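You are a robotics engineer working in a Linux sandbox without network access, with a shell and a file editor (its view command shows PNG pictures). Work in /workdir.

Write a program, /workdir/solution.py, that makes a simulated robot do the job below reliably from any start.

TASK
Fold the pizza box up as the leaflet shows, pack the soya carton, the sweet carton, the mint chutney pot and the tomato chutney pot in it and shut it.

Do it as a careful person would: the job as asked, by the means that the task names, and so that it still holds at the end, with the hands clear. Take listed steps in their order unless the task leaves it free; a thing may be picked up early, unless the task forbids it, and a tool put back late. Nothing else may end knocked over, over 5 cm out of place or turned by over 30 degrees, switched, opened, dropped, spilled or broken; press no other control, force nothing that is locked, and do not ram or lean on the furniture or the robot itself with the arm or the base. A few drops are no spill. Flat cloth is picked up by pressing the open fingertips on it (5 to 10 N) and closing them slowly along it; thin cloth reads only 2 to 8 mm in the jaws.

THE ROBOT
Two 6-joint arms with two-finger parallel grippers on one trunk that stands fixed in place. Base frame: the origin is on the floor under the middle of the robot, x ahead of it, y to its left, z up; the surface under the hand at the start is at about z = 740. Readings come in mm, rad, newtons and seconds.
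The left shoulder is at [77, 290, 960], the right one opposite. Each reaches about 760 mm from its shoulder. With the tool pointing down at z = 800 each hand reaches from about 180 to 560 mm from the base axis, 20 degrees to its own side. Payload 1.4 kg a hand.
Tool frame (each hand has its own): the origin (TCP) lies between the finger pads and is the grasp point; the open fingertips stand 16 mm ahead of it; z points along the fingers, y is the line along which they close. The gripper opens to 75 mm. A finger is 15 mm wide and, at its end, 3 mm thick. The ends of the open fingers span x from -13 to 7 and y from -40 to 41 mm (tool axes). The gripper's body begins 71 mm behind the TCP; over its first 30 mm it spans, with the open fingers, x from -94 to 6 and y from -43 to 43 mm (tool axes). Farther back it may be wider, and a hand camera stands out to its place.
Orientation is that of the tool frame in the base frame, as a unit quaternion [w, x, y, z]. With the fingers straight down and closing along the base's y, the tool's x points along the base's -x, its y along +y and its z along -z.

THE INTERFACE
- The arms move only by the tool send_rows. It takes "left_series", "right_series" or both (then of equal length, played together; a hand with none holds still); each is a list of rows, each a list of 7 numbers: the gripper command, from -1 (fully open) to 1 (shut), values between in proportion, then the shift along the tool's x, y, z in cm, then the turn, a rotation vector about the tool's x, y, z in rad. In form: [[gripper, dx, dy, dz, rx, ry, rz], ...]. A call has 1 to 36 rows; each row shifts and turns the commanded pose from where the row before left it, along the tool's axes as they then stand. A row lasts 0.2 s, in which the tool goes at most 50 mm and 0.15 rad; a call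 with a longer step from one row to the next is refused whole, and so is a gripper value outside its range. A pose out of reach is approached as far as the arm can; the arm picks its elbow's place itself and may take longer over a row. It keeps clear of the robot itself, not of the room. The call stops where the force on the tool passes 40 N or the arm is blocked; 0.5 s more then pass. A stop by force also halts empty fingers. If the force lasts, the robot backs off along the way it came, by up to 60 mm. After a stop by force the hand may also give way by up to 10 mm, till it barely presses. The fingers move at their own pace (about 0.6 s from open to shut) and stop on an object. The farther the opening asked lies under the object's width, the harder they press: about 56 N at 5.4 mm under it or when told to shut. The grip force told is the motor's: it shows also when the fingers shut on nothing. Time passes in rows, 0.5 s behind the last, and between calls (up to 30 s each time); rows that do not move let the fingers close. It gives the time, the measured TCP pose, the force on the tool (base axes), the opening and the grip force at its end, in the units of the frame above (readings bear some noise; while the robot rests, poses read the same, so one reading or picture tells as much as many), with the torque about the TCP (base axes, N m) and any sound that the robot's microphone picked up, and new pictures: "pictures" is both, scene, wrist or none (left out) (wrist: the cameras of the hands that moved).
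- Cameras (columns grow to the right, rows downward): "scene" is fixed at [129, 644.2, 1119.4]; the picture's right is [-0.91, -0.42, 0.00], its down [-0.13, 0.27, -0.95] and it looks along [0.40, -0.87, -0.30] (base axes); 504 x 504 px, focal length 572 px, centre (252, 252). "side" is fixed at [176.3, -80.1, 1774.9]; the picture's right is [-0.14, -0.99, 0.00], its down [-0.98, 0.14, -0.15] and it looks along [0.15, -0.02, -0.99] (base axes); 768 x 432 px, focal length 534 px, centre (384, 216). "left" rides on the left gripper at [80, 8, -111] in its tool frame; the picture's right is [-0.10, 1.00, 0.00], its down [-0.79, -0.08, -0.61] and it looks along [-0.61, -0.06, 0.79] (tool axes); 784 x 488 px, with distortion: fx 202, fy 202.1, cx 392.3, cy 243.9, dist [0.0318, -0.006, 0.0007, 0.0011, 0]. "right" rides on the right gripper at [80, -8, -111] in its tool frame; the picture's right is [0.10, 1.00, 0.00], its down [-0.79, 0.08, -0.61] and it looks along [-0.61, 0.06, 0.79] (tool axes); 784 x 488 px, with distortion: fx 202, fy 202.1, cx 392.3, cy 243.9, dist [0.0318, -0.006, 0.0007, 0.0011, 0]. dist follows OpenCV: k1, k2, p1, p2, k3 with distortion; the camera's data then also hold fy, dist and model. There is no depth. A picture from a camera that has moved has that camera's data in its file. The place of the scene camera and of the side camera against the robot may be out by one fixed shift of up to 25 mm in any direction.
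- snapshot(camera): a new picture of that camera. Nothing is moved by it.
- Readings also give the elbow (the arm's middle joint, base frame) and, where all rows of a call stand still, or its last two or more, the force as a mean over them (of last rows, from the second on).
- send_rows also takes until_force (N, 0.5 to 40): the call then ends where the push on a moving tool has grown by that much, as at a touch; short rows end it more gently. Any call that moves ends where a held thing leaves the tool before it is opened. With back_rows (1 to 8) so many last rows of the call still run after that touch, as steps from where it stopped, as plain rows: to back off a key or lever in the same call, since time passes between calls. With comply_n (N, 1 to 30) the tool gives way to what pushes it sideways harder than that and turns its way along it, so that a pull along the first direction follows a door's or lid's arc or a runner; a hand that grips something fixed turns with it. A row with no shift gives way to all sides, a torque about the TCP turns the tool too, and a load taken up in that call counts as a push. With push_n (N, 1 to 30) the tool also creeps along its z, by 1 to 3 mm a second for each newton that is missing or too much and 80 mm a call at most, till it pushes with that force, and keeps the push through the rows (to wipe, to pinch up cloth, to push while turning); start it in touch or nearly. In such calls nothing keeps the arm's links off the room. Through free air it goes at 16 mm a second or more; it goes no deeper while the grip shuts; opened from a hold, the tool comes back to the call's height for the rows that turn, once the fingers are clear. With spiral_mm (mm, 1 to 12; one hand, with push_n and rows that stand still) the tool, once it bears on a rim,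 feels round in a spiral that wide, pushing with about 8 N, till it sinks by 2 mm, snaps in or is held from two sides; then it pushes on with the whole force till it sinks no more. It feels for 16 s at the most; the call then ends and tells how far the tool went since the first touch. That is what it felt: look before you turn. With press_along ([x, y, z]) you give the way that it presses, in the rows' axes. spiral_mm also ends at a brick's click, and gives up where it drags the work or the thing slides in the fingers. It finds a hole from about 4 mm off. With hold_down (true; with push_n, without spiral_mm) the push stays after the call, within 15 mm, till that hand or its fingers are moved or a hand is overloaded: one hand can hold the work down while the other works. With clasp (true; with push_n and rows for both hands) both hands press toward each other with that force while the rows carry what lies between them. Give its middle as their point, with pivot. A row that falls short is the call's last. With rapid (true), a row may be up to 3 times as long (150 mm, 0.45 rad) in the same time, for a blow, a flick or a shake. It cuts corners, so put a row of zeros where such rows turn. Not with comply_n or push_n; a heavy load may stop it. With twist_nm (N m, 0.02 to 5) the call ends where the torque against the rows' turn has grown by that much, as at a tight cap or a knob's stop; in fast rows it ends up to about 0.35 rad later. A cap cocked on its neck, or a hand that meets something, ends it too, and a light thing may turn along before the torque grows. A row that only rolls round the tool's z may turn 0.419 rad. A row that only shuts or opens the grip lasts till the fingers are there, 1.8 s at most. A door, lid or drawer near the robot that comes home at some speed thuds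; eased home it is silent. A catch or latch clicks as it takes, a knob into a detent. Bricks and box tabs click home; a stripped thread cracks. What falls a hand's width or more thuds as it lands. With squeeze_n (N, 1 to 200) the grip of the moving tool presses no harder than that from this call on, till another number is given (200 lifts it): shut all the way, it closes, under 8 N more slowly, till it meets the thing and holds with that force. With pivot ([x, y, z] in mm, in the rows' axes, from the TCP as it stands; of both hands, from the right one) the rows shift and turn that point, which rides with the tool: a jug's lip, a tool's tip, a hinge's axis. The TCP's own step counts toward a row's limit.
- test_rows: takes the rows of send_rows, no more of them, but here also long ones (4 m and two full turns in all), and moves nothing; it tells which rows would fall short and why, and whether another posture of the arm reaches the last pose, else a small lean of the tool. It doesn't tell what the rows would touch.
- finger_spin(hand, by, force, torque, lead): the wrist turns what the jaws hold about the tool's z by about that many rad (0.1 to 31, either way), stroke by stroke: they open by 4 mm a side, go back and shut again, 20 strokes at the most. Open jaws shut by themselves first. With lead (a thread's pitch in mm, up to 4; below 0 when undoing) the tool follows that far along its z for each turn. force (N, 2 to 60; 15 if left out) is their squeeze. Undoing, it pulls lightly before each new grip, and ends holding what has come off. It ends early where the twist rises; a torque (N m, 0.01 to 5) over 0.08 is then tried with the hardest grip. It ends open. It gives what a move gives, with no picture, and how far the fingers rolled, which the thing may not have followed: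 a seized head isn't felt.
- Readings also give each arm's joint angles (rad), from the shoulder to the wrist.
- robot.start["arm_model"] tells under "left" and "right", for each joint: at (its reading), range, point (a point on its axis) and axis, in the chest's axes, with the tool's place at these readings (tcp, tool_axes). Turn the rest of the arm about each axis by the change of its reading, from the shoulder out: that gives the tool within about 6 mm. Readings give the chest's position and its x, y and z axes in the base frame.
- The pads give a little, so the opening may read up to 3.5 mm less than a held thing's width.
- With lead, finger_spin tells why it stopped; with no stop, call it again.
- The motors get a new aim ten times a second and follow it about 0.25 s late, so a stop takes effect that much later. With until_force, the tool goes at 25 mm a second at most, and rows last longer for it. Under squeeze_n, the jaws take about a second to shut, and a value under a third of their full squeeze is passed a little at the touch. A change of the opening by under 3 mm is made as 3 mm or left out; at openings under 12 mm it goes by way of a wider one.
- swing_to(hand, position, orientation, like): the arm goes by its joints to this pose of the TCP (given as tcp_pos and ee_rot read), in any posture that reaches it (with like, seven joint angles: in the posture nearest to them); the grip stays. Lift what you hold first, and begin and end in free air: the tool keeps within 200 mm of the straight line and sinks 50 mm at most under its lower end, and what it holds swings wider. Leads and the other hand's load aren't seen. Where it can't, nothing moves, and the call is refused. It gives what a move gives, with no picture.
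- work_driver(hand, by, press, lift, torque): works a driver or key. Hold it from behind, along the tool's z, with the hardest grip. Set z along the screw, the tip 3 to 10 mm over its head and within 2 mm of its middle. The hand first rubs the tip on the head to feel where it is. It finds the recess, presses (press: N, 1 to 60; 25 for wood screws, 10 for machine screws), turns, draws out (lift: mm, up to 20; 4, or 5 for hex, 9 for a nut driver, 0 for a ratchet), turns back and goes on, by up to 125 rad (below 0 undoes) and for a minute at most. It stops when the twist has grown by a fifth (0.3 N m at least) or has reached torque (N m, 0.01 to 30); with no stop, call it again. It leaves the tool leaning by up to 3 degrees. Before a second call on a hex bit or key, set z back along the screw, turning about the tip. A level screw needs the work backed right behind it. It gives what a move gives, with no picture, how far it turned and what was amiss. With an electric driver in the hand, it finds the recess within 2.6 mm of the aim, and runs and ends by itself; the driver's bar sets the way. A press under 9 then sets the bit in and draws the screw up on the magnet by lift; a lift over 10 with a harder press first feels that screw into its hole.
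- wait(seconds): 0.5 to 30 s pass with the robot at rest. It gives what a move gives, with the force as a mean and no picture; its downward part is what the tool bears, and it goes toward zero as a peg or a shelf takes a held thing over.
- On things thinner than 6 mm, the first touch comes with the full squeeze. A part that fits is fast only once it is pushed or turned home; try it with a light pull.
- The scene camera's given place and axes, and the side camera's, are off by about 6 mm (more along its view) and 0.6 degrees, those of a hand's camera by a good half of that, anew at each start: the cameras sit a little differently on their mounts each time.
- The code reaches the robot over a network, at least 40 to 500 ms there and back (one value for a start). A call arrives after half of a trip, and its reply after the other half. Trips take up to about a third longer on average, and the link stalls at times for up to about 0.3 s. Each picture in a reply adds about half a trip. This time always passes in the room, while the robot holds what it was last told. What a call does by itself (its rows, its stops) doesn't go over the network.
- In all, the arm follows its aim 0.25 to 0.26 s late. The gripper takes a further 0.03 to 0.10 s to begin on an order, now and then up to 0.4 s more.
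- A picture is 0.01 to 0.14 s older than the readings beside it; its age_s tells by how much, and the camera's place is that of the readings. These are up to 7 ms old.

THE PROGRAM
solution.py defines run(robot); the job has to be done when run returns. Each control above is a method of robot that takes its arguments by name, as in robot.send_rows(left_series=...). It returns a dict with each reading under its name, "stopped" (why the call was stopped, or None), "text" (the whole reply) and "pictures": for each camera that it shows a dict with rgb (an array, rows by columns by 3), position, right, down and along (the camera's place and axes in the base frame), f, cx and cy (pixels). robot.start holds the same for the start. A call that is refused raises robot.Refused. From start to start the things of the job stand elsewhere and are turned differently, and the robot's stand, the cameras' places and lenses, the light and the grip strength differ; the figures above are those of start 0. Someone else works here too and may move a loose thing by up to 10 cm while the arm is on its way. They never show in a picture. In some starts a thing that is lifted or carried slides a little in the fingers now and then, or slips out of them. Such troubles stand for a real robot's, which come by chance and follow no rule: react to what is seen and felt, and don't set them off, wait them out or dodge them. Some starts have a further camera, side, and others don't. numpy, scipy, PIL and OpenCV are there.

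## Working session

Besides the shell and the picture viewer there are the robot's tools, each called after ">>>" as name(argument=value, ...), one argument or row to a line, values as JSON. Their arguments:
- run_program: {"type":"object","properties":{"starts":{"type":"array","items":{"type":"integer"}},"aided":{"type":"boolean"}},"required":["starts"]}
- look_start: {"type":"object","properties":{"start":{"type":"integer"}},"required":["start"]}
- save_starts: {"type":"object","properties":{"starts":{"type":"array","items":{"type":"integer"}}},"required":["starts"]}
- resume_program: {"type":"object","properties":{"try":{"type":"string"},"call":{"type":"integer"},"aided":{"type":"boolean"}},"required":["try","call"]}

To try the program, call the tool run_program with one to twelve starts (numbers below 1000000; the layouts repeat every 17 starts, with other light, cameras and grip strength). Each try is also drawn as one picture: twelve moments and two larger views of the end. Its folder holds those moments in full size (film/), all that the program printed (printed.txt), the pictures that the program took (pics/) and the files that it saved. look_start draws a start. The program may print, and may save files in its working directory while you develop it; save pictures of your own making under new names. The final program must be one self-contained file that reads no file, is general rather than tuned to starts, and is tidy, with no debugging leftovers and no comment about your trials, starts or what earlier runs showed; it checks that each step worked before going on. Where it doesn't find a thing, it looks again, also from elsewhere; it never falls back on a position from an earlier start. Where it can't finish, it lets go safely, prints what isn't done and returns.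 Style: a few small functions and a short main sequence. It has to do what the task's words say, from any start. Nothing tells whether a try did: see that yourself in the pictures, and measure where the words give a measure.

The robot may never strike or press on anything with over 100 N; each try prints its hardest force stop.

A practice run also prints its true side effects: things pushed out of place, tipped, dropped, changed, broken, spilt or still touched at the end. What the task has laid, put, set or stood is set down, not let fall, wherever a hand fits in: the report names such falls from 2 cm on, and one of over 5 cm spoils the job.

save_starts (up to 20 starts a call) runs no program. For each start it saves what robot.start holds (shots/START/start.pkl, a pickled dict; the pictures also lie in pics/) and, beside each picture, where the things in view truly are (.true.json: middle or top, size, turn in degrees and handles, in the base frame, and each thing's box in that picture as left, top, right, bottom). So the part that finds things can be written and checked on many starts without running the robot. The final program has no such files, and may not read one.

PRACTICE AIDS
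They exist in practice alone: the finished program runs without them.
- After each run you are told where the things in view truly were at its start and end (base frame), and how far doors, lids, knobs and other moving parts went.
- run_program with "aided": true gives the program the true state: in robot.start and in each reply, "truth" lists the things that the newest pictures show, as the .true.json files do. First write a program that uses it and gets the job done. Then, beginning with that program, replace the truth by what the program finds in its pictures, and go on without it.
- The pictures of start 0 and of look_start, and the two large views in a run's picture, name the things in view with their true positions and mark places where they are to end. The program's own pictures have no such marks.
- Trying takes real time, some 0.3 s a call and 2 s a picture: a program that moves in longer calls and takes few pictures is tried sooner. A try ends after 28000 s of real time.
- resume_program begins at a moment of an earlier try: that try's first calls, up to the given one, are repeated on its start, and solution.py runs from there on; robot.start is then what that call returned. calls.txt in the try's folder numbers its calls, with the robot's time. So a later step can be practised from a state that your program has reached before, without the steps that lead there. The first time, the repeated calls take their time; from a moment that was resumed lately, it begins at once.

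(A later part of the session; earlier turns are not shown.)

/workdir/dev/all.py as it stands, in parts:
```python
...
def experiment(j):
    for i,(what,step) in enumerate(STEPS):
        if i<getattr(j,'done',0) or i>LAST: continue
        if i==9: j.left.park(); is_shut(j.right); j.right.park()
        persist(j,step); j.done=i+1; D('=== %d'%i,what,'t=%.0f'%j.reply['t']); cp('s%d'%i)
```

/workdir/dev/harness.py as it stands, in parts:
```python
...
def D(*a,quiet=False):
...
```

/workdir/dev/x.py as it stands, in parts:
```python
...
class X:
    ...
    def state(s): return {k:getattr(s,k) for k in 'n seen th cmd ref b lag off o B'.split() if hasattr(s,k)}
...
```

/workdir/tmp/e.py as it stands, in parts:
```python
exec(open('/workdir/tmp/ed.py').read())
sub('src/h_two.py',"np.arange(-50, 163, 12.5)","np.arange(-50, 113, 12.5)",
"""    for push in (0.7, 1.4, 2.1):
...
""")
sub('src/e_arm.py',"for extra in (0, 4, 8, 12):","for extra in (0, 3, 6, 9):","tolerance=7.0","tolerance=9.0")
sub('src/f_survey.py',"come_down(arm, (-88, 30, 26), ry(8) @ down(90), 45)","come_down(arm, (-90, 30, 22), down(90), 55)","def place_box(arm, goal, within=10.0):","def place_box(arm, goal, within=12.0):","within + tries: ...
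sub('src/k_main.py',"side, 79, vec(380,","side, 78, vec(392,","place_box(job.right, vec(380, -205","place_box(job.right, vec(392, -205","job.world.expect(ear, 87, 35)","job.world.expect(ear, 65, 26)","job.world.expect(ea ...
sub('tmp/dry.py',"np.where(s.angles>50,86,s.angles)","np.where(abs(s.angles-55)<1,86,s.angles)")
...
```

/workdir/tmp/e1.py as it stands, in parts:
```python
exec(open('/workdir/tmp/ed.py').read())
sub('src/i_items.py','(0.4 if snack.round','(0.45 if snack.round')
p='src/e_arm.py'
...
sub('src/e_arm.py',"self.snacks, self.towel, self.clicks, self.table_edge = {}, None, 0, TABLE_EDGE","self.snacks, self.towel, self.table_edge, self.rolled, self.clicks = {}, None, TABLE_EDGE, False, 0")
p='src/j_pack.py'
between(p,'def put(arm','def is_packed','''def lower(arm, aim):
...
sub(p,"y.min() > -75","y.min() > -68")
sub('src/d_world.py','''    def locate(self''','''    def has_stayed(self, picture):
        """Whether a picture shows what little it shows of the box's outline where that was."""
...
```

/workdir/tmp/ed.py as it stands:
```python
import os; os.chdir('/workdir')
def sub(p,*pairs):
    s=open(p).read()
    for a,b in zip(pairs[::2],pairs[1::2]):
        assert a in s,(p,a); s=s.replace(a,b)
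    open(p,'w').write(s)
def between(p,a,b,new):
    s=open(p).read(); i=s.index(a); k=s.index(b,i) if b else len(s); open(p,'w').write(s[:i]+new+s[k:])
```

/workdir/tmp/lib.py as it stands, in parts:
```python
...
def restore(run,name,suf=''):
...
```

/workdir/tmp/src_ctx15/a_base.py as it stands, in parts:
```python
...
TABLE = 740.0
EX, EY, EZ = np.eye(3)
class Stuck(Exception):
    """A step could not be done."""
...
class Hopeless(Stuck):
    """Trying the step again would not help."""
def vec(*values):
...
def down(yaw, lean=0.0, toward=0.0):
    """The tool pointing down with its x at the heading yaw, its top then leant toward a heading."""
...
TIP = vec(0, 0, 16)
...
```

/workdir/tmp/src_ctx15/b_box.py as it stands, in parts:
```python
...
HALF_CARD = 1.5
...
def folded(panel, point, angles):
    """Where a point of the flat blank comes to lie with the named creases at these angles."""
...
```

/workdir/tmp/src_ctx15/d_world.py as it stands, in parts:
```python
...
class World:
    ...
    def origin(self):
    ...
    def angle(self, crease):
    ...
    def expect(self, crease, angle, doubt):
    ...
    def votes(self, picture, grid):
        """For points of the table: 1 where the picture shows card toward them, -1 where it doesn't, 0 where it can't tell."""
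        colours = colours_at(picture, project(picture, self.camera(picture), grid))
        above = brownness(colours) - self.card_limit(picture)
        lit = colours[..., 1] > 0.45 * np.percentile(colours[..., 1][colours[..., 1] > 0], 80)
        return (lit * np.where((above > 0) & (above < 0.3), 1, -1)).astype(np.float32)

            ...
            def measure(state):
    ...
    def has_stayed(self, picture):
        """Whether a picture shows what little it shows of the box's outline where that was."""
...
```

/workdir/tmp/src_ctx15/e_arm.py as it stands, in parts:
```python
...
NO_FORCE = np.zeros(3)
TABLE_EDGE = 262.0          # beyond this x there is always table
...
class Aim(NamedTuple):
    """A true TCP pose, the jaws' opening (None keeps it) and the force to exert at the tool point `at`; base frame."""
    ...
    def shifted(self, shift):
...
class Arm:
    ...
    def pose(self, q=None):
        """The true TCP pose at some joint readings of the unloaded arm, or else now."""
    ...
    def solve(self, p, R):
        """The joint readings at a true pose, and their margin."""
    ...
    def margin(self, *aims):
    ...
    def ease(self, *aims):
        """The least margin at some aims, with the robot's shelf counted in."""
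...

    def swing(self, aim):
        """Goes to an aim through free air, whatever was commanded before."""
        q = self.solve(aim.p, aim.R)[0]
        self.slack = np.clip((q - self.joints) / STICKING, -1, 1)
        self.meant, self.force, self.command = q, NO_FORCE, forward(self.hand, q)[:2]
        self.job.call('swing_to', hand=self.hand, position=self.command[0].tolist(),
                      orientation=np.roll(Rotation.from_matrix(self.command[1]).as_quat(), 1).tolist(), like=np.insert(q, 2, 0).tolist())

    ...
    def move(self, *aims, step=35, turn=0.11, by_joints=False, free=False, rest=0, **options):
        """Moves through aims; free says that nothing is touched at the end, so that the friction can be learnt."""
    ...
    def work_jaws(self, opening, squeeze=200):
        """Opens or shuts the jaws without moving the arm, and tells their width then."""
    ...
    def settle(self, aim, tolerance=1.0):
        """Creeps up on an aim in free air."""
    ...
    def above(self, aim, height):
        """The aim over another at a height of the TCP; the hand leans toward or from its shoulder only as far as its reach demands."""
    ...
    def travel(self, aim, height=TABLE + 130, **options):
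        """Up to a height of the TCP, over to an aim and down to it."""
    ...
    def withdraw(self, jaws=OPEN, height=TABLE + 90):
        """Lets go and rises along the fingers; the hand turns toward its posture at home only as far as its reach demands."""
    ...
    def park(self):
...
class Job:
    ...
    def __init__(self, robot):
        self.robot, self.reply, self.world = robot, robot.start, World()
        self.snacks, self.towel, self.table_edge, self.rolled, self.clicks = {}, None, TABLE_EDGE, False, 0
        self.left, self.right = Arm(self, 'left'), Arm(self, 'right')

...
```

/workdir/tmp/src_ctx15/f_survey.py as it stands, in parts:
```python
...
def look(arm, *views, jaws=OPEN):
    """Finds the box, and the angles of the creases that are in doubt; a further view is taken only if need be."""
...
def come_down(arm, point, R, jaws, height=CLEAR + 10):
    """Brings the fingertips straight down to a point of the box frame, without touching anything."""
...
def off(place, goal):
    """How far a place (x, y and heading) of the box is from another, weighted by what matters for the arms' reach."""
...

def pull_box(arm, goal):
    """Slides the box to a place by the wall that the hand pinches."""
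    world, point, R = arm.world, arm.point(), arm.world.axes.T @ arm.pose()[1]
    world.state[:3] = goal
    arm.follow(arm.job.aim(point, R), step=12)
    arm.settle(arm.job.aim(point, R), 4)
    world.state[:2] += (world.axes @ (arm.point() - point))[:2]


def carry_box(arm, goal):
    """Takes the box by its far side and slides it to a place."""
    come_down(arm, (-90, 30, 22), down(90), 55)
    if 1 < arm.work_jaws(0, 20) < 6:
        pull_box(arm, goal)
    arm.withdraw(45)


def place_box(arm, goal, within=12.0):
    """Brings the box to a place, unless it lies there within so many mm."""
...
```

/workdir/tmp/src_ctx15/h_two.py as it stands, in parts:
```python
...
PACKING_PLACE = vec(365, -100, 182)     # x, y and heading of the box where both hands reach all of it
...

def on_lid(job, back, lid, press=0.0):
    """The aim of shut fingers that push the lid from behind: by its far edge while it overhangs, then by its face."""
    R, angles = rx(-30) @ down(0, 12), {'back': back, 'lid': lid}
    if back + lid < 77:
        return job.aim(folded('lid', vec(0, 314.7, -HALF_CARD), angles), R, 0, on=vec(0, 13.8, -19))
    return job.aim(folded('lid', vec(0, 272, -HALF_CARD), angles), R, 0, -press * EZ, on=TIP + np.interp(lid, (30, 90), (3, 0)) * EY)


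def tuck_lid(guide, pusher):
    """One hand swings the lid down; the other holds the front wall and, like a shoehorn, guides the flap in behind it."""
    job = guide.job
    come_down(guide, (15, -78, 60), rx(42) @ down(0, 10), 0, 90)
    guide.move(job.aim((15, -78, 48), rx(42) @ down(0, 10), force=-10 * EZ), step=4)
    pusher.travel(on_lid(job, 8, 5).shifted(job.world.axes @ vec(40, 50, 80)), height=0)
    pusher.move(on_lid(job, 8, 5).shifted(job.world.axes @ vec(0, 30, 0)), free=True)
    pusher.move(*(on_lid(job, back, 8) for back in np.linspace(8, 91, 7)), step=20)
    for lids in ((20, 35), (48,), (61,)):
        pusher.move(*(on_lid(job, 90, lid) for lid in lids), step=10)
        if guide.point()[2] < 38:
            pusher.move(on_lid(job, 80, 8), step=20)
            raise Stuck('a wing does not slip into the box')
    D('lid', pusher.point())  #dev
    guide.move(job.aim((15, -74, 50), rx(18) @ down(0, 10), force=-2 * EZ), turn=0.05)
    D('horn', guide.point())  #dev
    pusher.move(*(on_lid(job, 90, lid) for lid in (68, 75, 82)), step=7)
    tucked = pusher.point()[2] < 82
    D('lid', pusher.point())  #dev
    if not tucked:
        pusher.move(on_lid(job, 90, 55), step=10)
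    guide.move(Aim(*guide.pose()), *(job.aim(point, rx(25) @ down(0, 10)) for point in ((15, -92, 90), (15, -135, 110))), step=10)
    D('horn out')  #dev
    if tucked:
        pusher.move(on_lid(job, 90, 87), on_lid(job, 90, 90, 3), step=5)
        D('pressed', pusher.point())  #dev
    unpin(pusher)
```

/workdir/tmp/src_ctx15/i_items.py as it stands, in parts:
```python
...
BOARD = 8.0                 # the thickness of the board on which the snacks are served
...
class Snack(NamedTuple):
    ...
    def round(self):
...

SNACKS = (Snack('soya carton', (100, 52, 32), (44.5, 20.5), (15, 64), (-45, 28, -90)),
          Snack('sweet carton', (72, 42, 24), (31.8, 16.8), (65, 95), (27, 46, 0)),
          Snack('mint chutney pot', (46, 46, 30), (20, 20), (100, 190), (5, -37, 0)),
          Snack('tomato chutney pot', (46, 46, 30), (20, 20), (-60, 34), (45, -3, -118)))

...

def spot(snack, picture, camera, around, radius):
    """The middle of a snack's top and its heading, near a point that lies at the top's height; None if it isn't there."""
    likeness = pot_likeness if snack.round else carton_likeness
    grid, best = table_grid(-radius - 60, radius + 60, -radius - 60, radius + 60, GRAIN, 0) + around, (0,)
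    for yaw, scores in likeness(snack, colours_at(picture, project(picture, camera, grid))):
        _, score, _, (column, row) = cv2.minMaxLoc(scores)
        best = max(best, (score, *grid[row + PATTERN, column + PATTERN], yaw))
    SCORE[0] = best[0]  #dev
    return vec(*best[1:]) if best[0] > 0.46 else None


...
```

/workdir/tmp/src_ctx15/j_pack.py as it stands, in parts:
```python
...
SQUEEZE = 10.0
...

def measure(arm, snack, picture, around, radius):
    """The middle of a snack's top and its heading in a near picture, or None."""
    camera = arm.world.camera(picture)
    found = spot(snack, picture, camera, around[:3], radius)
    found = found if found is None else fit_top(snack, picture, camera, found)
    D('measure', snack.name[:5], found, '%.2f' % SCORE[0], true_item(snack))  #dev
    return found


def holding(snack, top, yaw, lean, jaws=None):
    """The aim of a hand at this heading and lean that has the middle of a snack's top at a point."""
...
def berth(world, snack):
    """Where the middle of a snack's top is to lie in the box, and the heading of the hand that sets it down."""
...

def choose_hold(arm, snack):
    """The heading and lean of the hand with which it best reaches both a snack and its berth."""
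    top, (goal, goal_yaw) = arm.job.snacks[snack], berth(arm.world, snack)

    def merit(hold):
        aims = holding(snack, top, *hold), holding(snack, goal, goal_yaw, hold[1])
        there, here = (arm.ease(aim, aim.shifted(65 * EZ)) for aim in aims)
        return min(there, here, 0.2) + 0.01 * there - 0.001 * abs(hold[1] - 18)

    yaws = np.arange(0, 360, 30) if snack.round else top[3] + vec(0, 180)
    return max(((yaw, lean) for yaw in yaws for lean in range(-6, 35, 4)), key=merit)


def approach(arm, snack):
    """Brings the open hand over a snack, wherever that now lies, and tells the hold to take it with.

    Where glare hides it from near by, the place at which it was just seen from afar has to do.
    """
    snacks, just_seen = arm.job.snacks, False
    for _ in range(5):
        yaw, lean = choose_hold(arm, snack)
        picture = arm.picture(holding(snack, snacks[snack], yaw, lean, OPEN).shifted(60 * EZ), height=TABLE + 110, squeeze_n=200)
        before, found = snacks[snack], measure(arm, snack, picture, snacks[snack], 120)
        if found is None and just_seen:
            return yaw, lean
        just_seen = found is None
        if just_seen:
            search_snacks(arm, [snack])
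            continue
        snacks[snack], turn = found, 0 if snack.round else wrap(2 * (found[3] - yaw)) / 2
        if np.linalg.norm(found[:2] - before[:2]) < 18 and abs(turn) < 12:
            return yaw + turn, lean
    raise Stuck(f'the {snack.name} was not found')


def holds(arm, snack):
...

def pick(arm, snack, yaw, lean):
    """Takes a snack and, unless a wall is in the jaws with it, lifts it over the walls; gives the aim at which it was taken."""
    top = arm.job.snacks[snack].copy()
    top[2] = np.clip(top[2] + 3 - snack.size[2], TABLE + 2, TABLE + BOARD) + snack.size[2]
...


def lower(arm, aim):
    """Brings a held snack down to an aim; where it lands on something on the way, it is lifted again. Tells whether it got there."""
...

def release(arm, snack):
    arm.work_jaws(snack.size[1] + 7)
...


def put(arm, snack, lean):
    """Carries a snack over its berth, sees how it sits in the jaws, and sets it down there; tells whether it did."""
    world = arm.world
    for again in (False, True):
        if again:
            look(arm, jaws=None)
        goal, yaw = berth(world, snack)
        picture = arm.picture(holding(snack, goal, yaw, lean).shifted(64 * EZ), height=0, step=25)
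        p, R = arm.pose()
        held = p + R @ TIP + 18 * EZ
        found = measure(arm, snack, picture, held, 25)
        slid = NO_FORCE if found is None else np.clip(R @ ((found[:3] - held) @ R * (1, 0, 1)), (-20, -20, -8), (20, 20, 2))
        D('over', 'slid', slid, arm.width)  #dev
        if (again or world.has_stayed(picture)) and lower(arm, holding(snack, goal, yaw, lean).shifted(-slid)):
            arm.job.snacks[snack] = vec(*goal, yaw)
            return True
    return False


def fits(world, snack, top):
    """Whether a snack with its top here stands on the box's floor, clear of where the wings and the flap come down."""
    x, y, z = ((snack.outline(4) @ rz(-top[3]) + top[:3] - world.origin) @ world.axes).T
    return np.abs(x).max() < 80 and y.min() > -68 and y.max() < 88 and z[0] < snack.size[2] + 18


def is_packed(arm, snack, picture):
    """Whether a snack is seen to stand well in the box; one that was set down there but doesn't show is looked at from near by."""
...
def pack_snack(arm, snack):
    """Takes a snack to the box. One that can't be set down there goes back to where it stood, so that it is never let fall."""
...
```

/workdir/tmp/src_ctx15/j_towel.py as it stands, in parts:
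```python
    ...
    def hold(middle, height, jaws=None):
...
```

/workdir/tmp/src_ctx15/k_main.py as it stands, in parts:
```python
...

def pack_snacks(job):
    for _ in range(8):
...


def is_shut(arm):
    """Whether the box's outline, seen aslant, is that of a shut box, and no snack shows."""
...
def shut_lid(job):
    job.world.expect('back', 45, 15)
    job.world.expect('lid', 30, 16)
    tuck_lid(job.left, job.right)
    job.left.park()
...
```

```bash
cd /workdir && python3 - <<'E'
exec(open('/workdir/tmp/ed.py').read())
sub('src/d_world.py','''        """For points of the table: 1 where the picture shows card toward them, -1 where it doesn't, 0 where it can't tell."""''',
'''        """For points of the table: 1 where the picture shows card toward them, -1 where it doesn't, 0 where it is too dark to tell.

        Once the walls stand, they shade the card between them, so that dark brown counts as well.
        """''',
'''        return (lit * np.where((above > 0) & (above < 0.3), 1, -1)).astype(np.float32)''',
'''        shaded = (above > 0) & (colours[..., 1] > 0) & (self.angle('front') > 80)
        return np.where(lit, np.where((above > 0) & (above < 0.3), 1, -1), shaded).astype(np.float32)''')
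sub('src/i_items.py','(-45, 28, -90)','(-38, -7, -90)','(27, 46, 0)','(30, 7, 0)','(5, -37, 0)','(35, -42, -95)','(45, -3, -118)','(17, 62, -103)',
'def spot(snack, picture, camera, around, radius):','def spot(snack, picture, camera, around, radius, least=0.46):','best[0] > 0.46','best[0] > least')
P='src/j_pack.py'
sub(P,'def measure(arm, snack, picture, around, radius):','def measure(arm, snack, picture, around, radius, least=0.46):','around[:3], radius)','around[:3], radius, least)')
between(P,'def choose_hold','def approach','''def ease_of(arm, aim):
    return arm.ease(aim, aim.shifted(65 * EZ))


def choose_hold(arm, snack):
    """The heading and lean of the hand with which it reaches a snack and, as well as may be, its berth."""
    def merit(hold):
        there, here = ease_of(arm, holding(snack, top, *hold)), ease_of(arm, holding(snack, *berth(arm.world, snack), hold[1]))
        return 9 * min(there, 0.03) + min(there, here, 0.2) + 0.01 * there - 0.001 * abs(hold[1] - 18)

    top = arm.job.snacks[snack]
    yaws = np.arange(0, 360, 30) if snack.round else top[3] + vec(0, 180)
    return max(((yaw, lean) for yaw in yaws for lean in range(-6, 35, 4)), key=merit)


''')
between(P,'def pick(','def release','''def lower(arm, aim, *heights):
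    """Comes down to an aim by way of some heights over it, and tells whether it got there; it rises again if it lands on something."""
    for stage in (aim.shifted(height * EZ) for height in (*heights, 0)):
        arm.move(stage, step=12, free=stage.jaws is not None or stage.p[2] > aim.p[2])
        if arm.pose()[0][2] - stage.p[2] < 12:
            arm.settle(stage, 1.7)
        if arm.pose()[0][2] - stage.p[2] > 6:
            D('landed', arm.pose()[0] - stage.p, stage.p[2] - aim.p[2])  #dev
            arm.move(aim.shifted(64 * EZ), step=12, free=True)
            return False
    D('down', arm.pose()[0] - aim.p, quiet=aim.jaws is not None)  #dev
    return True


def pick(arm, snack, yaw, lean):
    """Takes a snack and, unless a wall is in the jaws with it, lifts it over the walls; gives the aim at which it was taken."""
    top = arm.job.snacks[snack].copy()
    top[2] = np.clip(top[2] + 3 - snack.size[2], TABLE + 2, TABLE + BOARD) + snack.size[2]
    aim, in_box = holding(snack, top, yaw, lean), np.linalg.norm(top[:2] - arm.world.origin[:2]) < 100
    if lower(arm, aim._replace(jaws=snack.size[1] + (10 if in_box else 20)), 28):
        arm.work_jaws(0, SQUEEZE)
        D('grasp', arm.width, arm.grip, 'lean', lean)  #dev
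        if arm.width > snack.size[1] + HALF_CARD:
            arm.work_jaws(snack.size[1] + 12)
    if holds(arm, snack):
        arm.move(aim.shifted(58 * EZ), step=15, free=True)
    return aim


def carry(arm, aim):
    """Carries a snack most of the way to an aim in a low arch, since it tilts on the way and must not catch on a wall."""
    start, end = arm.meant, arm.solve(aim.p, aim.R)[0]
    arch = [Aim(*arm.pose(start + share * (end - start))) for share in (0.2, 0.8)]
    arm.move(*(arm.above(stop, stop.p[2] + 20) for stop in arch), by_joints=True, step=25, turn=0.14)


''')
between(P,'def put(','def fits','''def put(arm, snack, lean):
    """Carries a snack over its berth, sees how it sits in the jaws, and sets it down there; tells whether it did."""
    world = arm.world
    for again in (False, True):
        if again:
            look(arm, jaws=None)
        goal, yaw = berth(world, snack)
        while lean < 38 and ease_of(arm, holding(snack, goal, yaw, lean)) < 0.04:
            lean += 2
        aim = holding(snack, goal, yaw, lean)
        carry(arm, aim.shifted(64 * EZ))
        picture = arm.picture(aim.shifted(64 * EZ), height=0, step=25)
        p, R = arm.pose()
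        held = p + R @ TIP + 18 * EZ
        found = measure(arm, snack, picture, held, 25, 0.3)
        slid = NO_FORCE if found is None else np.clip(R @ ((found[:3] - held) @ R * (1, 0, 1)), (-20, -20, -8), (20, 20, 2))
        D('over', 'slid', slid, arm.width, 'lean', lean)  #dev
        if (again or world.has_stayed(picture)) and lower(arm, aim.shifted(-slid), 60, 36, 18):
            arm.job.snacks[snack] = vec(*goal, yaw)
            return True
    return False


''')
sub(P,'np.abs(x).max() < 80 and y.min() > -68 and y.max() < 88','np.abs(x).max() < 82 and y.min() > -77 and y.max() < 96')
K='src/k_main.py'
between(K,'def pack_snacks','def is_shut','''def keep_in_place(job):
    """Takes the folded box back to where it is packed, if it has been pushed far from there."""
    if off(job.world.state[:3], PACKING_PLACE) > 30:
        job.left.park()
        place_box(job.right, PACKING_PLACE)
        job.right.park()
        look(job.left)


def pack_snacks(job):
    for _ in range(10):
        picture = look(job.left)
        if off(job.world.state[:3], PACKING_PLACE) > 30:
            keep_in_place(job)
            continue
        snack = next((snack for snack in SNACKS if not is_packed(job.left, snack, picture)), None)
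        if snack is None:
            return
        pack_snack(job.left, snack)
    raise Hopeless('the snacks do not all go into the box')


''')
between(K,'def keep_in_place','def is_shut','''def look_in_place(job):
    """A picture of the folded box where it is packed; if it has been pushed far from there, it is first taken back."""
    picture = look(job.left)
    if off(job.world.state[:3], PACKING_PLACE) < 30:
        return picture
    job.left.park()
    place_box(job.right, PACKING_PLACE)
    job.right.park()
    return look(job.left)


def pack_snacks(job):
    for _ in range(10):
        picture = look_in_place(job)
        snack = next((snack for snack in SNACKS if not is_packed(job.left, snack, picture)), None)
        if snack is None:
            return
        pack_snack(job.left, snack)
    raise Hopeless(f'the {snack.name} could not be packed')


''')
sub(K,'''    job.world.expect('back', 45, 15)
    job.world.expect('lid', 30, 16)
    tuck_lid''','''    look_in_place(job)
    if job.splayed:
        job.left.park()
        straighten_wings(job.right)
    tuck_lid''')
sub('src/e_arm.py','self.rolled, self.clicks = {}, None, TABLE_EDGE, False, 0','self.clicks = {}, None, TABLE_EDGE, 0\n        self.rolled = self.splayed = False')
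H='src/h_two.py'
sub(H,'''def on_lid(''','''def straighten_wings(arm):
    """Pinches both wings of the half raised lid square again, after they have caught on the sides."""
    angles = {'back': arm.world.angle('back'), 'lid': arm.world.angle('lid'), 'wing+': 90}
    for point in folded('wing+', vec(100, 235, 0), angles) * vec((-1, 1, 1), (1, 1, 1)):
        come_down(arm, point, down(90), 60, point[2] + 60)
        arm.work_jaws(0, 20)
        D('square', arm.width)  #dev
        arm.withdraw(40, arm.pose()[0][2] + 70)
    arm.park()
    arm.job.splayed = False


def on_lid(''',
'''    job = guide.job
    come_down(guide''','''    job = guide.job
    job.world.expect('back', 32, 12)
    job.world.expect('lid', 12, 10)
    come_down(guide''',
'''            pusher.move(on_lid(job, 80, 8), step=20)
''','''            job.splayed = True
            pusher.move(on_lid(job, 80, 8), step=20)
''',
'''    D('lid', pusher.point())  #dev
    guide.move(job.aim((15, -74''','''    D('lid', pusher.point())  #dev
    job.world.expect('back', 45, 15)
    job.world.expect('lid', 30, 16)
    guide.move(job.aim((15, -74''')
sub('src/f_survey.py','''    come_down(arm, (-90, 30, 22), down(90), 55)
''','''    jaws = 36 if arm.job.clicks else 55
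    come_down(arm, (-90, 30, 22), down(90), jaws)
''','''        pull_box(arm, goal)
    arm.withdraw(45)''','''        pull_box(arm, goal)
    arm.withdraw(jaws - 10)''')
sub('dev/all.py',"        if i==9: j.left.park(); is_shut(j.right); j.right.park()\n","")
E
cat mk; ./mk all 111:s7:36 111:s7:38 111:s7:46 111:m724:46 111:s7:47 111:m689:36
```

```text
#!/usr/bin/env python3
# mk exp [run:checkpoint:start ...]
import sys,pickle,glob,os
os.chdir('/workdir'); st=[]
for a in sys.argv[2:]:
    run,name,start=(a.split(':')+[''])[:3]
    d=glob.glob(f'runs/{int(run):03d}_start'+(start or '*'))[0]; n,s=pickle.load(open(d+'/cps.pkl','rb'))[name]; print(d[5:],n); st.append(s)
src=''.join(open(f).read() for f in sorted(glob.glob('src/[a-z]_*.py')))
open('solution.py','w').write(src+f'\nSTATE={st!r}\n'+''.join(open(f'dev/{n}.py').read() for n in ['coll','harness',sys.argv[1]]))
compile(open('solution.py').read(),'solution.py','exec')
111_start36 564
111_start38 455
111_start46 549
111_start46 724
111_start47 508
111_start36 689
```

>>> resume_program(
  try="111_start36",
  call=689,
  aided=true,
)

```text
start 36: the program ran to its end; ended at 1896 s after 147 calls; force stops 1, the hardest at 40 N; side effects: none; picture: runs/112_start36/film.png
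truly, at the start (base frame, mm): pizza box middle [366.0, 5.0, 741.0], turned 162.0 degrees; soya carton middle [419.0, 304.0, 764.0], turned -80.0 degrees; pizza box inside top [366.0, 3.0, 743.0], turned 162.0 degrees; sweet carton middle [497.0, 318.0, 760.0], turned -80.0 degrees; mint chutney pot middle [268.0, 277.0, 763.0], turned -80.0 degrees; tomato chutney pot middle [342.0, 290.0, 763.0], turned -80.0 degrees; pizza box right side middle [260.0, 39.0, 741.0], turned to 0.0 degrees (shut 90.0, open 0.0); pizza box right back ear middle [224.0, -71.0, 741.0], turned to 0.0 degrees (shut 90.0, open 0.0); pizza box right front ear middle [296.0, 151.0, 741.0], turned to -0.0 degrees (shut 90.0, open 0.0); pizza box back wall middle [330.0, -106.0, 741.0], turned to -0.0 degrees (shut 90.0, open 0.0); pizza box front wall middle [402.0, 116.0, 741.0], turned to -0.0 degrees (shut 90.0, open 0.0); snack board middle [382.0, 297.0, 744.0], turned -80.0 degrees; pizza box wall top middle [411.0, 143.0, 741.0], turned to -0.0 degrees (shut 90.0, open 0.0); pizza box inner wall middle [420.0, 170.0, 741.0], turned to 0.0 degrees (shut 90.0, open 0.0); pizza box left side middle [472.0, -30.0, 741.0], turned to 0.0 degrees (shut 90.0, open 0.0); pizza box right lid wing middle [198.0, -184.0, 741.0], turned to 0.0 degrees (shut 90.0, open 0.0)
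truly, at the end (base frame, mm): pizza box middle [359.0, -94.0, 741.0], turned -176.0 degrees; soya carton middle [402.0, -114.0, 759.0], turned -85.0 degrees; pizza box inside top [359.0, -96.0, 743.0], turned -176.0 degrees; sweet carton middle [326.0, -105.0, 755.0], turned 3.0 degrees; mint chutney pot middle [317.0, -51.0, 758.0], turned -83.0 degrees; tomato chutney pot middle [343.0, -152.0, 758.0], turned 119.0 degrees; pizza box lid middle [359.0, -100.0, 789.0], turned to 93.0 degrees (shut 90.0, open 0.0); pizza box wall top middle [353.0, -5.0, 791.0], turned to 91.2 degrees (shut 90.0, open 0.0); pizza box right lid wing middle [276.0, -102.0, 769.0], turned to 87.9 degrees (shut 90.0, open 0.0); pizza box right side middle [272.0, -99.0, 767.0], turned to 89.6 degrees (shut 90.0, open 0.0); pizza box right front ear middle [296.0, -9.0, 767.0], turned to 89.6 degrees (shut 90.0, open 0.0); pizza box inner wall middle [353.0, -9.0, 767.0], turned to 88.0 degrees (shut 90.0, open 0.0); pizza box lid flap middle [354.0, -13.0, 765.0], turned to 87.0 degrees (shut 90.0, open 0.0); pizza box front wall middle [353.0, -2.0, 767.0], turned to 89.4 degrees (shut 90.0, open 0.0); pizza box right back ear middle [306.0, -186.0, 767.0], turned to 89.5 degrees (shut 90.0, open 0.0); pizza box left front ear middle [411.0, -2.0, 767.0], turned to 89.6 degrees (shut 90.0, open 0.0)
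truly, parts that move: pizza box right side turns from 90 (shut) to 0 (open) degrees: 0 at the start, 0 to 143.4 on the way, 89.6 at the end; pizza box right back ear turns from 90 (shut) to 0 (open) degrees: 0 at the start, -19.2 to 163 on the way, 89.5 at the end; pizza box right front ear turns from 90 (shut) to 0 (open) degrees: -0 at the start, -19.2 to 162.6 on the way, 89.6 at the end; pizza box back wall turns from 90 (shut) to 0 (open) degrees: -0 at the start, -0.6 to 88.9 on the way, 88.9 at the end; pizza box front wall turns from 90 (shut) to 0 (open) degrees: -0 at the start, -0 to 90.9 on the way, 89.4 at the end; pizza box wall top turns from 90 (shut) to 0 (open) degrees: -0 at the start, -0 to 98.5 on the way, 91.2 at the end; pizza box inner wall turns from 90 (shut) to 0 (open) degrees: 0 at the start, 0 to 108.7 on the way, 88 at the end; pizza box left side turns from 90 (shut) to 0 (open) degrees: 0 at the start, 0 to 141.9 on the way, 89.6 at the end
```

>>> resume_program(
  try="111_start46",
  call=724,
  aided=true,
)

```text
start 46: the program ran to its end; ended at 1392 s after 50 calls; force stops 1, the hardest at 40 N; side effects: snack box on the floor; mint chutney on the floor; tomato chutney on the floor; soya pack on the floor; sweet pack on the floor; picture: runs/113_start46/film.png
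truly, at the start (base frame, mm): pizza box middle [515.0, -134.0, 741.0], turned 162.0 degrees; soya carton middle [425.0, 301.0, 764.0], turned 63.0 degrees; pizza box inside top [515.0, -136.0, 743.0], turned 162.0 degrees; sweet carton middle [355.0, 337.0, 760.0], turned 63.0 degrees; mint chutney pot middle [561.0, 231.0, 763.0], turned 63.0 degrees; tomato chutney pot middle [495.0, 265.0, 763.0], turned 63.0 degrees; snack board middle [459.0, 284.0, 744.0], turned 63.0 degrees; pizza box right side middle [409.0, -100.0, 741.0], turned to 0.0 degrees (shut 90.0, open 0.0); pizza box right back ear middle [374.0, -211.0, 741.0], turned to 0.0 degrees (shut 90.0, open 0.0); pizza box right front ear middle [444.0, 12.0, 741.0], turned to -0.0 degrees (shut 90.0, open 0.0); pizza box right lid wing middle [349.0, -324.0, 741.0], turned to 0.0 degrees (shut 90.0, open 0.0); pizza box back wall middle [480.0, -245.0, 741.0], turned to -0.0 degrees (shut 90.0, open 0.0); pizza box front wall middle [550.0, -23.0, 741.0], turned to -0.0 degrees (shut 90.0, open 0.0); pizza box wall top middle [559.0, 4.0, 741.0], turned to -0.0 degrees (shut 90.0, open 0.0); pizza box inner wall middle [567.0, 31.0, 741.0], turned to 0.0 degrees (shut 90.0, open 0.0); pizza box lid middle [447.0, -352.0, 741.0], turned to 0.0 degrees (shut 90.0, open 0.0)
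truly, at the end (base frame, mm): pizza box middle [341.0, 1271.0, 1.0], turned -32.0 degrees; soya carton middle [-201.0, 601.0, 16.0], turned -65.0 degrees; sweet carton middle [-36.0, 1009.0, 12.0], turned 58.0 degrees; mint chutney pot middle [428.0, 1935.0, 21.0], turned -178.0 degrees; tomato chutney pot middle [990.0, 2165.0, 21.0], turned -74.0 degrees; snack board middle [459.0, 284.0, 744.0], turned 63.0 degrees
truly, parts that move: pizza box right side turns from 90 (shut) to 0 (open) degrees: 0 at the start, 0 to 143.5 on the way, 89.4 at the end; pizza box right back ear turns from 90 (shut) to 0 (open) degrees: 0 at the start, -19.4 to 164.1 on the way, 86.4 at the end; pizza box right front ear turns from 90 (shut) to 0 (open) degrees: -0 at the start, -19.4 to 156.1 on the way, 89.6 at the end; pizza box right lid wing turns from 90 (shut) to 0 (open) degrees: 0 at the start, 0 to 167.1 on the way, 86.5 at the end; pizza box back wall turns from 90 (shut) to 0 (open) degrees: -0 at the start, -1.3 to 90.7 on the way, 0.3 at the end; pizza box front wall turns from 90 (shut) to 0 (open) degrees: -0 at the start, -0 to 90.7 on the way, 89.4 at the end; pizza box wall top turns from 90 (shut) to 0 (open) degrees: -0 at the start, -0.1 to 98.5 on the way, 85.1 at the end; pizza box inner wall turns from 90 (shut) to 0 (open) degrees: 0 at the start, 0 to 109.1 on the way, 94 at the end
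```

```bash
cd /workdir; W=130 ./sm 112 | cut -c1-2600; W=150 ./sm 113 | cut -c1-1500; ALL=1 ./lg 113 46 733 775 r back lid wing- wing+ 2>&1 | cut -c1-120; ls runs/113_start46/film
```

```text
112_start36
690 L|699 L @358,-95,183|701 L|701 measure soya [404 -122 773 92] 0.91 T(400,-115,775,93 t0)|701 measure sweet None 0.00 T(446,324,772,102 t0)|702 measure sweet [455 314 768 101] 0.92 T(446,324,772,102 t0)|705 grasp 41 12 lean 14|708 measure sweet [330 -112 829 2] 0.86 T(324,-108,831,3 t2)|708 over slid [-1 -0 -2] 41 lean 14|722 down [0 -0 0]|725 L|725 measure soya [401 -123 774 91] 0.92 T(400,-115,775,93 t0)|725 measure sweet [328 -112 765 2] 0.94 T(326,-106,767,3 t0)|725 measure mint None -0.00 T(268,277,778,100 t0)|726 measure mint [279 268 772 3] 0.76 T(268,277,778,100 t0)|731 grasp 44 8 lean 18|734 measure mint [319 -60 835 0] 0.84 T(315,-52,839,97 t0)|734 over slid [0 1 -2] 44 lean 18|747 down [-0 -0 -0]|750 L|750 measure soya [403 -123 773 92] 0.91 T(400,-115,775,93 t0)|750 measure sweet [329 -113 765 2] 0.94 T(326,-106,767,3 t0)|750 measure mint [322 -59 766 2] 0.79 T(317,-52,773,97 t0)|750 measure tomat None 0.01 T(342,290,778,100 t0)|751 measure tomat [355 289 772 2] 0.75 T(342,290,778,100 t0)|758 grasp 44 7 lean 26|761 measure tomat [342 -164 838 -0] 0.79 T(340,-154,840,120 t0)|761 over slid [-0 -1 -0] 44 lean 26|778 down [0 0 -0]|781 L|781 measure soya [405 -122 774 93] 0.91 T(402,-115,775,95 t0)|781 measure sweet [329 -112 766 2] 0.94 T(326,-106,767,3 t0)|781 measure mint [322 -59 765 3] 0.75 T(317,-52,773,97 t0)|781 measure tomat [348 -166 762 4] 0.72 T(343,-152,773,119 t0)|781 ==8 t1764|782 L|797 lid [-1 -21 118] w+=88 lid=59|798 horn [14 -79 45] flap=94|799 lid [-1 -37 82] flap=104 lid=77 w-=88|801 horn out flap=79 lid=64|806 shut? [270, 270] 0.011 93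 86 back=49 lid=39|806 measure soya [412 -121 770 93] 0.94 T(402,-115,775,95 t0)|806 MISHAP the lid does not stay shut|811 L back:36 lid:31 flap:77 be+:67 be-:87 back=35 flap=77 lid=30|813 L|827 lid [-4 -21 120] top=91 inner=88 lid=66|828 horn [15 -78 42] flap=88|829 lid [-5 -38 80] flap=104 lid=80|830 horn out flap=94 lid=81|831 pressed [-2 -38 51] flap=87 lid=93|836 shut? [384, 385] 0.037 89 89 back=89 be-=90|836 measure soya None 0.18 T(402,-114,775,95 t0)|836 measure sweet None 0.06 T(326,-105,767,3 t0)|836 measure mint None 0.00 T(317,-51,773,97 t0)|836 measure tomat None 0.05 T(343,-152,773,119 t0)|836 ==9 t1895|836 end t=1895|

113_start46
725 L w-=84|733 MISHAP the right hand fell short back=91 top=85 inner=94 lid=41 w-=77 be-=93 s-=89 @393,-66,187|738 L back=43 lid=20 be-=86 @391,-64,188|740 L| ## 752 heard : thud, thud, thud, thud|752 blind back=0 lid=13 flap=91 box(341,1271,-740,328,0)|753 blind|753 MISHAP the box is out of sight|758 blind|759 blind|760 blind|760 MISHAP the box is out of sight|765 blind|766 blind|767 blind|767 MISHAP the box is out of sight|772 blind|773 blind|774 blind|774 MISHAP the box is out of sight|EXC Stuck('the box is out of sight') ['experiment:1948', 'persist:1830', 'look:853']|774 end t=1392|
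733 swing -93,39,122 L 5,2 w36 g0 F -2,-2,-5 B 393,-66,187,0 91 41 ? ?
734 withdr -100,40,125 L 7,3 w61 g0 F 4,-2,-6 B 391,-64,188,0 91 41 ? ?
735 withdr -100,40,125 L 7,3 w61 g0 F 3,-1,-5 B 391,-64,188,0 91 41 ? ?
736 park 194,328,221 L -2,1 w73 g0 F 3,-2,-1 B 391,-64,188,0 43 20 ? ?
737 swing 191,331,227 L -1,0 w73 g0 F 0,0,2 B 391,-64,188,0 43 20 ? ?
738 pictur 191,331,227 L -1,0 w73 g0 F -1,1,1 B 391,-64,188,0 43 20 ? ?
739 park 191,331,227 L -1,0 w73 g0 F -1,1,1 B 391,-64,188,0 43 20 ? ?
740 pictur 191,331,227 L -1,0 w73 g0 F 0,1,2 B 391,-64,188,0 43 20 ? ?
741 park 191,331,227 L -1,0 w73 g0 F -1,1,0 B 391,-64,188,0 43 20 ? ?
742 come_d 3,323,64 L 1,-1 w35 g0 F 1,-2,-2 B 223,124,234,0 4 18 ? ?
743 settle 13,329,67 L 0,1 w35 g0 F -1,-1,0 B 222,124,233,0 3 17 ? ?
744 settle 11,330,75 L 0,0 w36 g0 F -4,0,1 B 222,124,233,0 4 17 ? ?
745 come_d 11,332,24 L 0,-1 w35 g0 F 0,-1,-3 B 222,124,233,0 -0 8 ? ?
746 settle 11,332,20 L 0,0 w35 g0 F 3,-2,-1 B 222,124,233,0 -0 6 ? ?
747 settle 11,332,21 L 0,0 w35 g0 F -6,1,-1 B 222,124,233,0 -0 6 ? ?
748 settle 11,331,22 L 0,0 w35 g0 F 1,-2,0 B 222,124,233,0 -0 7 ? ?
749 work_j 17,328,24 L 0,0 w0 g15 F 3,-3,1 B 221,125,234,0 -0 7 ? ?
750 withdr 4,333,24 L 0,1 w26 g0 F 3,-3,1 B 215,129,232,0 -0 8 ? ?
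751 withdr 5,332,73 L 0,1 w26 g0 F -1,0,1 B 215,129,232,7 0 13 ? ?
752 pictur 763,-1120,162 L 1,1 w75 g0 F -3,-3,0 B 341,1271,328,0 0 13 ? ?
753 pictur 796,-1238,161 L -17,-11 w75 g0 F -1,-3,-2 B 341,1271,328,0 0 13 ? ?
754 withdr 796,-1238,161 L -17,-11 w75 g0 F 0,-3,0 B 341,1271,328,0 0 13 ? ?
755 withdr 796,-1238,161 L -17,-11 w75 g0 F -2,-2,-1 B 341,1271,328,0 0 13 ? ?
756 park 820,-1478,232 L -1,-1 w75 g0 F 1,-1,3 B 341,1271,328,0 0 13 ? ?
757 swing 820,-1482,232 L -1,0 w75 g0 F 1,1,0 B 341,1271,328,0 0 13 ? ?
758 pictur 820,-1482,232 L -1,0 w75 g0 F 0,-1,0 B 341,1271,328,0 0 13 ? ?
759 pictur 820,-1482,232 L -1,0 w75 g0 F 0,0,-1 B 341,1271,328,0 0 13 ? ?
760 pictur 820,-1482,232 L -1,0 w75 g0 F 0,0,0 B 341,1271,328,0 0 13 ? ?
761 withdr 820,-1482,232 L -1,0 w75 g0 F 0,0,-1 B 341,1271,328,0 0 13 ? ?
762 withdr 820,-1482,232 L -1,0 w75 g0 F 1,0,-1 B 341,1271,328,0 0 13 ? ?
763 park 820,-1482,232 L -1,0 w75 g0 F 0,0,0 B 341,1271,328,0 0 13 ? ?
764 swing 820,-1482,232 L -1,0 w75 g0 F 1,0,-2 B 341,1271,328,0 0 13 ? ?
765 pictur 820,-1482,232 L -1,0 w75 g0 F 1,0,0 B 341,1271,328,0 0 13 ? ?
766 pictur 820,-1482,232 L -1,0 w75 g0 F -1,-1,-1 B 341,1271,328,0 0 13 ? ?
767 pictur 820,-1482,232 L -1,0 w75 g0 F 0,0,-1 B 341,1271,328,0 0 13 ? ?
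768 withdr 820,-1482,232 L -1,0 w75 g0 F 0,0,-1 B 341,1271,328,0 0 13 ? ?
769 withdr 820,-1482,232 L -1,0 w75 g0 F 0,0,0 B 341,1271,328,0 0 13 ? ?
770 park 820,-1482,232 L -1,0 w75 g0 F -1,-1,-2 B 341,1271,328,0 0 13 ? ?
771 swing 820,-1482,232 L -1,0 w75 g0 F 0,0,-1 B 341,1271,328,0 0 13 ? ?
772 pictur 820,-1482,232 L -1,0 w75 g0 F 0,0,-1 B 341,1271,328,0 0 13 ? ?
773 pictur 820,-1482,232 L -1,0 w75 g0 F 1,0,-1 B 341,1271,328,0 0 13 ? ?
774 pictur 820,-1482,232 L -1,0 w75 g0 F 0,1,-2 B 341,1271,328,0 0 13 ? ?
00_0s.png
01_53s.png
02_92s.png
03_158s.png
04_224s.png
05_349s.png
06_488s.png
07_703s.png
08_823s.png
09_1018s.png
10_1190s.png
11_1392s.png
```

```bash
cd /workdir && for d in runs/09[6-9]_* runs/11[12]_*; do grep -A1 ' horn \[' $d/printed.txt | tr '\n' ' ' | sed 's/  */ /g' | cut -c1-170 | sed "s|^|${d:5} |"; done | grep horn; TWO=1 ALL=1 ./lg 112 36 796 801 r back lid flap | cut -c1-150;  ALL=1 ./lg 112 36 796 801 l back lid flap | cut -c1-150
```

```text
096_start19 612 horn [ 16.2 -80.1 45.4] front=89 flap=92 lid=58 613 lid [ -2.6 -33.2 75.2] flap=104 lid=80 
096_start23 526 horn [ 16.6 -80. 45.7] front=89 flap=94 lid=59 527 lid [ -0.8 -35.9 74.6] flap=104 lid=80 
096_start27 560 horn [ 15. -79.9 43.8] fe+=90 fe-=90 flap=94 561 lid [ -3. -36.5 78.7] lid=78 flap=104 w-=88 
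096_start28 589 horn [ 17.5 -77.4 43. ] flap=97 590 lid [ -3.2 -32.8 72.5] lid=84 flap=103 
096_start29 551 horn [ 16.4 -79.4 45.4] front=89 flap=94 fe-=90 552 lid [ -4.4 -36.4 79.1] lid=78 flap=104 
096_start30 578 horn [ 15.4 -80. 45.2] flap=93 579 lid [ -3. -36.1 77.7] lid=79 flap=104 -- 604 horn [ 17.1 -78.5 46.4] lid=94 flap=86 605 lid [ 2.8 -35.8 67.2] -- 629 horn [ 16.9 -7
096_start32 667 horn [ 17.1 -79.9 46.2] fe+=90 flap=92 668 lid [ -0.8 -33. 70.1] lid=81 flap=104 
096_start33 575 horn [ 15.9 -79.2 44.7] flap=93 lid=58 576 lid [ -4.4 -35.6 80.2] flap=104 lid=77 
099_start17 593 horn [ 14.8 -78.9 43.6] flap=97 594 lid [ -2.2 -32.5 67.9] lid=85 flap=104 w-=88 
099_start21 612 horn [ 17.8 -80.6 45.8] fe+=90 fe-=90 lid=58 flap=91 613 lid [ -1.9 -36.6 73.8] lid=80 flap=104 
099_start22 558 horn [ 15.4 -79.4 44.8] fe+=90 fe-=90 flap=95 559 lid [ -5.9 -33.3 79.5] flap=104 lid=78 w-=88 
111_start34 611 horn [ 14.3 -79.1 45.3] flap=94 612 lid [ -1.1 -31.4 73.8] lid=80 flap=104 
111_start35 607 horn [ 13. -79.1 45. ] flap=94 608 lid [ -1.7 -29.8 75. ] lid=80 flap=104 
111_start37 559 horn [ 17.5 -78.1 43.9] fe+=90 front=89 fe-=90 flap=96 560 lid [ -5.4 -32.7 76.6] lid=81 flap=104 
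111_start39 627 horn [ 18.4 -78.7 43.3] front=89 flap=96 628 lid [ -2.3 -34.3 74.7] flap=104 lid=81 w-=88 
111_start40 545 horn [ 16.3 -78.4 46.1] flap=93 546 lid [ -6.5 -38.2 76.3] flap=104 lid=80 w-=88 
111_start41 629 horn [ 17.1 -79.2 44.7] fe+=90 front=89 flap=94 fe-=90 630 lid [ -6.1 -38.5 78.7] lid=79 flap=104 
111_start44 539 horn [ 15.8 -79.7 44. ] flap=95 540 lid [ -1.3 -34.1 73.8] lid=80 flap=104 
111_start45 643 horn [ 18.3 -78.5 44.1] flap=94 644 lid [ -4.7 -35.1 79.7] flap=104 lid=78 
111_start47 607 horn [ 13.4 -79.1 44.3] fe+=90 front=89 top=89 inner=91 flap=96 608 lid [ -4.8 -36.4 74.1] lid=83 flap=103 -- 637 horn [ 15.6 -80.6 48. ] lid=93 flap=86 638 lid [ -0.
112_start36 798 horn [ 14.9 -79.8 45.1] flap=94 799 lid [ -1.9 -37.5 82. ] flap=104 lid=77 w-=88 -- 828 horn [ 15.7 -78. 42.9] flap=88 829 lid [ -5.6 -38.4 80.3] flap=104 lid=80 
796 tuck_l -2,5,142 -2,5,142 L 13,29 w0 g39 F 2,-2,-2 B 359,-95,183,0 24 45 78
797 tuck_l -2,-15,119 -2,-15,119 L 13,29 w0 g40 F 0,-1,-2 B 359,-95,183,0 24 59 78
798 tuck_l -2,-15,119 -2,-15,119 L 13,29 w0 g39 F 1,-2,-2 B 359,-95,183,0 24 58 94
799 tuck_l -3,-31,82 -3,-31,82 L 13,30 w0 g39 F 0,-4,-7 B 359,-95,183,0 24 77 104
800 tuck_l 2,-7,124 2,-7,124 L 11,29 w0 g39 F 1,1,2 B 359,-95,183,0 24 64 82
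801 tuck_l 2,-6,125 2,-6,125 L 11,29 w0 g39 F -1,1,2 B 359,-95,183,0 24 64 79
796 tuck_l 12,-70,49 L 10,-41 w0 g37 F -1,1,-11 B 359,-95,183,0 24 45 78
797 tuck_l 12,-70,49 L 10,-41 w0 g36 F -1,1,-12 B 359,-95,183,0 24 59 78
798 tuck_l 14,-74,45 L 10,-17 w0 g36 F -2,4,0 B 359,-95,183,0 24 58 94
799 tuck_l 14,-74,45 L 10,-17 w0 g36 F -2,2,-1 B 359,-95,183,0 24 77 104
800 tuck_l 15,-74,45 L 10,-17 w0 g37 F -2,2,-1 B 359,-95,183,0 24 64 82
801 tuck_l 11,-125,114 L 10,-25 w0 g37 F 2,-2,0 B 359,-95,183,0 24 64 79
```

```bash
cd /workdir && python3 - <<'E'
exec(open('/workdir/tmp/ed.py').read())
H='src/h_two.py'; K='src/k_main.py'
sub(H,'pusher.point()[2] < 82','pusher.point()[2] < 85')
between(H,'def straighten_wings','def on_lid','''def fetch_box(arm):
    """Slides the folded box back to where it is packed, by the top of its front wall."""
    holds = [((x, -88, 37), down(0, lean)) for lean in (5, 15, 25) for x in (0, -40)]
    come_down(arm, *max(holds, key=lambda hold: min(ease_of(arm, arm.job.aim(*hold)), 0.1)), 40)
    if 5 < arm.work_jaws(0, 20) < 12:
        pull_box(arm, PACKING_PLACE)
    arm.withdraw(40)


def square_wings(arm):
    """Pinches the wings of the half raised lid square again, after they have caught on the sides."""
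    angles, over_lid = {'back': arm.world.angle('back'), 'lid': arm.world.angle('lid'), 'wing+': 90}, 260
    for point in folded('wing+', vec(102, 225, 0), angles) * vec((-1, 1, 1), (1, 1, 1)):
        arm.travel(arm.job.aim((*point[:2], over_lid), down(90), 60), height=TABLE + over_lid + 15)
        come_down(arm, point, down(90), 60, point[2] + 55)
        arm.work_jaws(0, 20)
        D('square', arm.width, arm.point())  #dev
        arm.withdraw(40, TABLE + over_lid + 15)
        D('squared', arm.point())  #dev
    arm.travel(arm.home, height=TABLE + over_lid + 15)
    arm.job.splayed = False


''')
sub(H,'ease_of(arm, arm.job.aim(*hold))','arm.ease_over(arm.job.aim(*hold))')
sub('src/e_arm.py','''    def swing(self, aim):''','''    def ease_over(self, aim):
        return self.ease(aim, aim.shifted(65 * EZ))

    def swing(self, aim):''')
P='src/j_pack.py'
between(P,'def ease_of','def choose_hold','')
sub(P,'ease_of(arm, ','arm.ease_over(')
between(K,'def look_in_place','def pack_snacks','''def look_in_place(job):
    """A picture of the folded box where it is packed; if it has been pushed far from there, it is first fetched back."""
    for _ in range(3):
        picture = look(job.left)
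        if off(job.world.state[:3], PACKING_PLACE) < 30:
            return picture
        fetch_box(job.left)
    raise Stuck('the box does not slide')


''')
sub(K,'straighten_wings','square_wings')
sub('src/f_survey.py','''    jaws = 36 if arm.job.clicks else 55
    come_down(arm, (-90, 30, 22), down(90), jaws)
''','''    come_down(arm, (-90, 30, 22), down(90), 55)
''','arm.withdraw(jaws - 10)','arm.withdraw(45)')
E
cat > tmp/a.py <<'E'
exec(open('/workdir/tmp/lib.py').read())
j=restore(111,'s7','start46'); a=j.right
for x in(-82,82):
  for y in(130,160,190): print(x,y,[round(a.margin(j.aim((x,y,z),down(90))),2) for z in(90,150,220,260,280)])
print(a.above(a.home,TABLE+275), a.margin(a.above(a.home,TABLE+275)))
for b,l in((25,14),(41,17),(43,20),(49,39)):
    an={'back':b,'lid':l,'wing+':90,'flap':78}; print(folded('wing+',vec(102,225,0),an),folded('lid',vec(0,315,0),an),folded('flap',vec(0,356,0),an))
E
python3 tmp/a.py;  ./mk all 111:m724:46 111:m689:36
```

```text
-82 130 [np.float64(0.56), np.float64(0.35), np.float64(0.08), np.float64(-0.12), np.float64(-0.23)]
-82 160 [np.float64(0.58), np.float64(0.37), np.float64(0.09), np.float64(-0.09), np.float64(-0.2)]
-82 190 [np.float64(0.59), np.float64(0.38), np.float64(0.1), np.float64(-0.08), np.float64(-0.18)]
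82 130 [np.float64(0.75), np.float64(0.51), np.float64(0.22), np.float64(0.06), np.float64(-0.02)]
82 160 [np.float64(0.7), np.float64(0.5), np.float64(0.22), np.float64(0.06), np.float64(-0.02)]
82 190 [np.float64(0.67), np.float64(0.5), np.float64(0.21), np.float64(0.05), np.float64(-0.02)]
Aim(p=array([ 250., -420., 1015.]), R=array([[-1. ,  0.3,  0. ],
       [ 0.3,  1. ,  0. ],
       [ 0. ,  0. , -1. ]]), jaws=75.0, force=array([0., 0., 0.]), at=array([ 0.,  0., 16.])) 0.06951227428684992
[ 82.  189.1  90.8] [  0.  271.6 131.9] [  0.  252.6 168.5]
[ 82.  156.5 115.8] [  0.  221.1 181.5] [  0.  191.2 209.9]
[ 82.  148.1 119.1] [  0.  206.8 190.3] [  0.  174.5 216. ]
[ 82.  107.  123.5] [  0.  130.2 212.7] [  0.   90.1 222.4]
111_start46 724
111_start36 689
```

```bash
cd /workdir && python3 - <<'E'
exec(open('/workdir/tmp/ed.py').read())
H='src/h_two.py'
sub(H,"'wing+': 90}, 260","'wing+': 90}, TABLE + 270",
"arm.travel(arm.job.aim((*point[:2], over_lid), down(90), 60), height=TABLE + over_lid + 15)","arm.travel(arm.job.aim(point + 55 * EZ, down(90), 60), height=over_lid)",
"arm.withdraw(40, TABLE + over_lid + 15)","arm.withdraw(40, TABLE + point[2] + 80)","height=TABLE + over_lid + 15","height=over_lid")
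E
./mk all 111:m724:46 111:m689:36
```

```text
111_start46 724
111_start36 689
```

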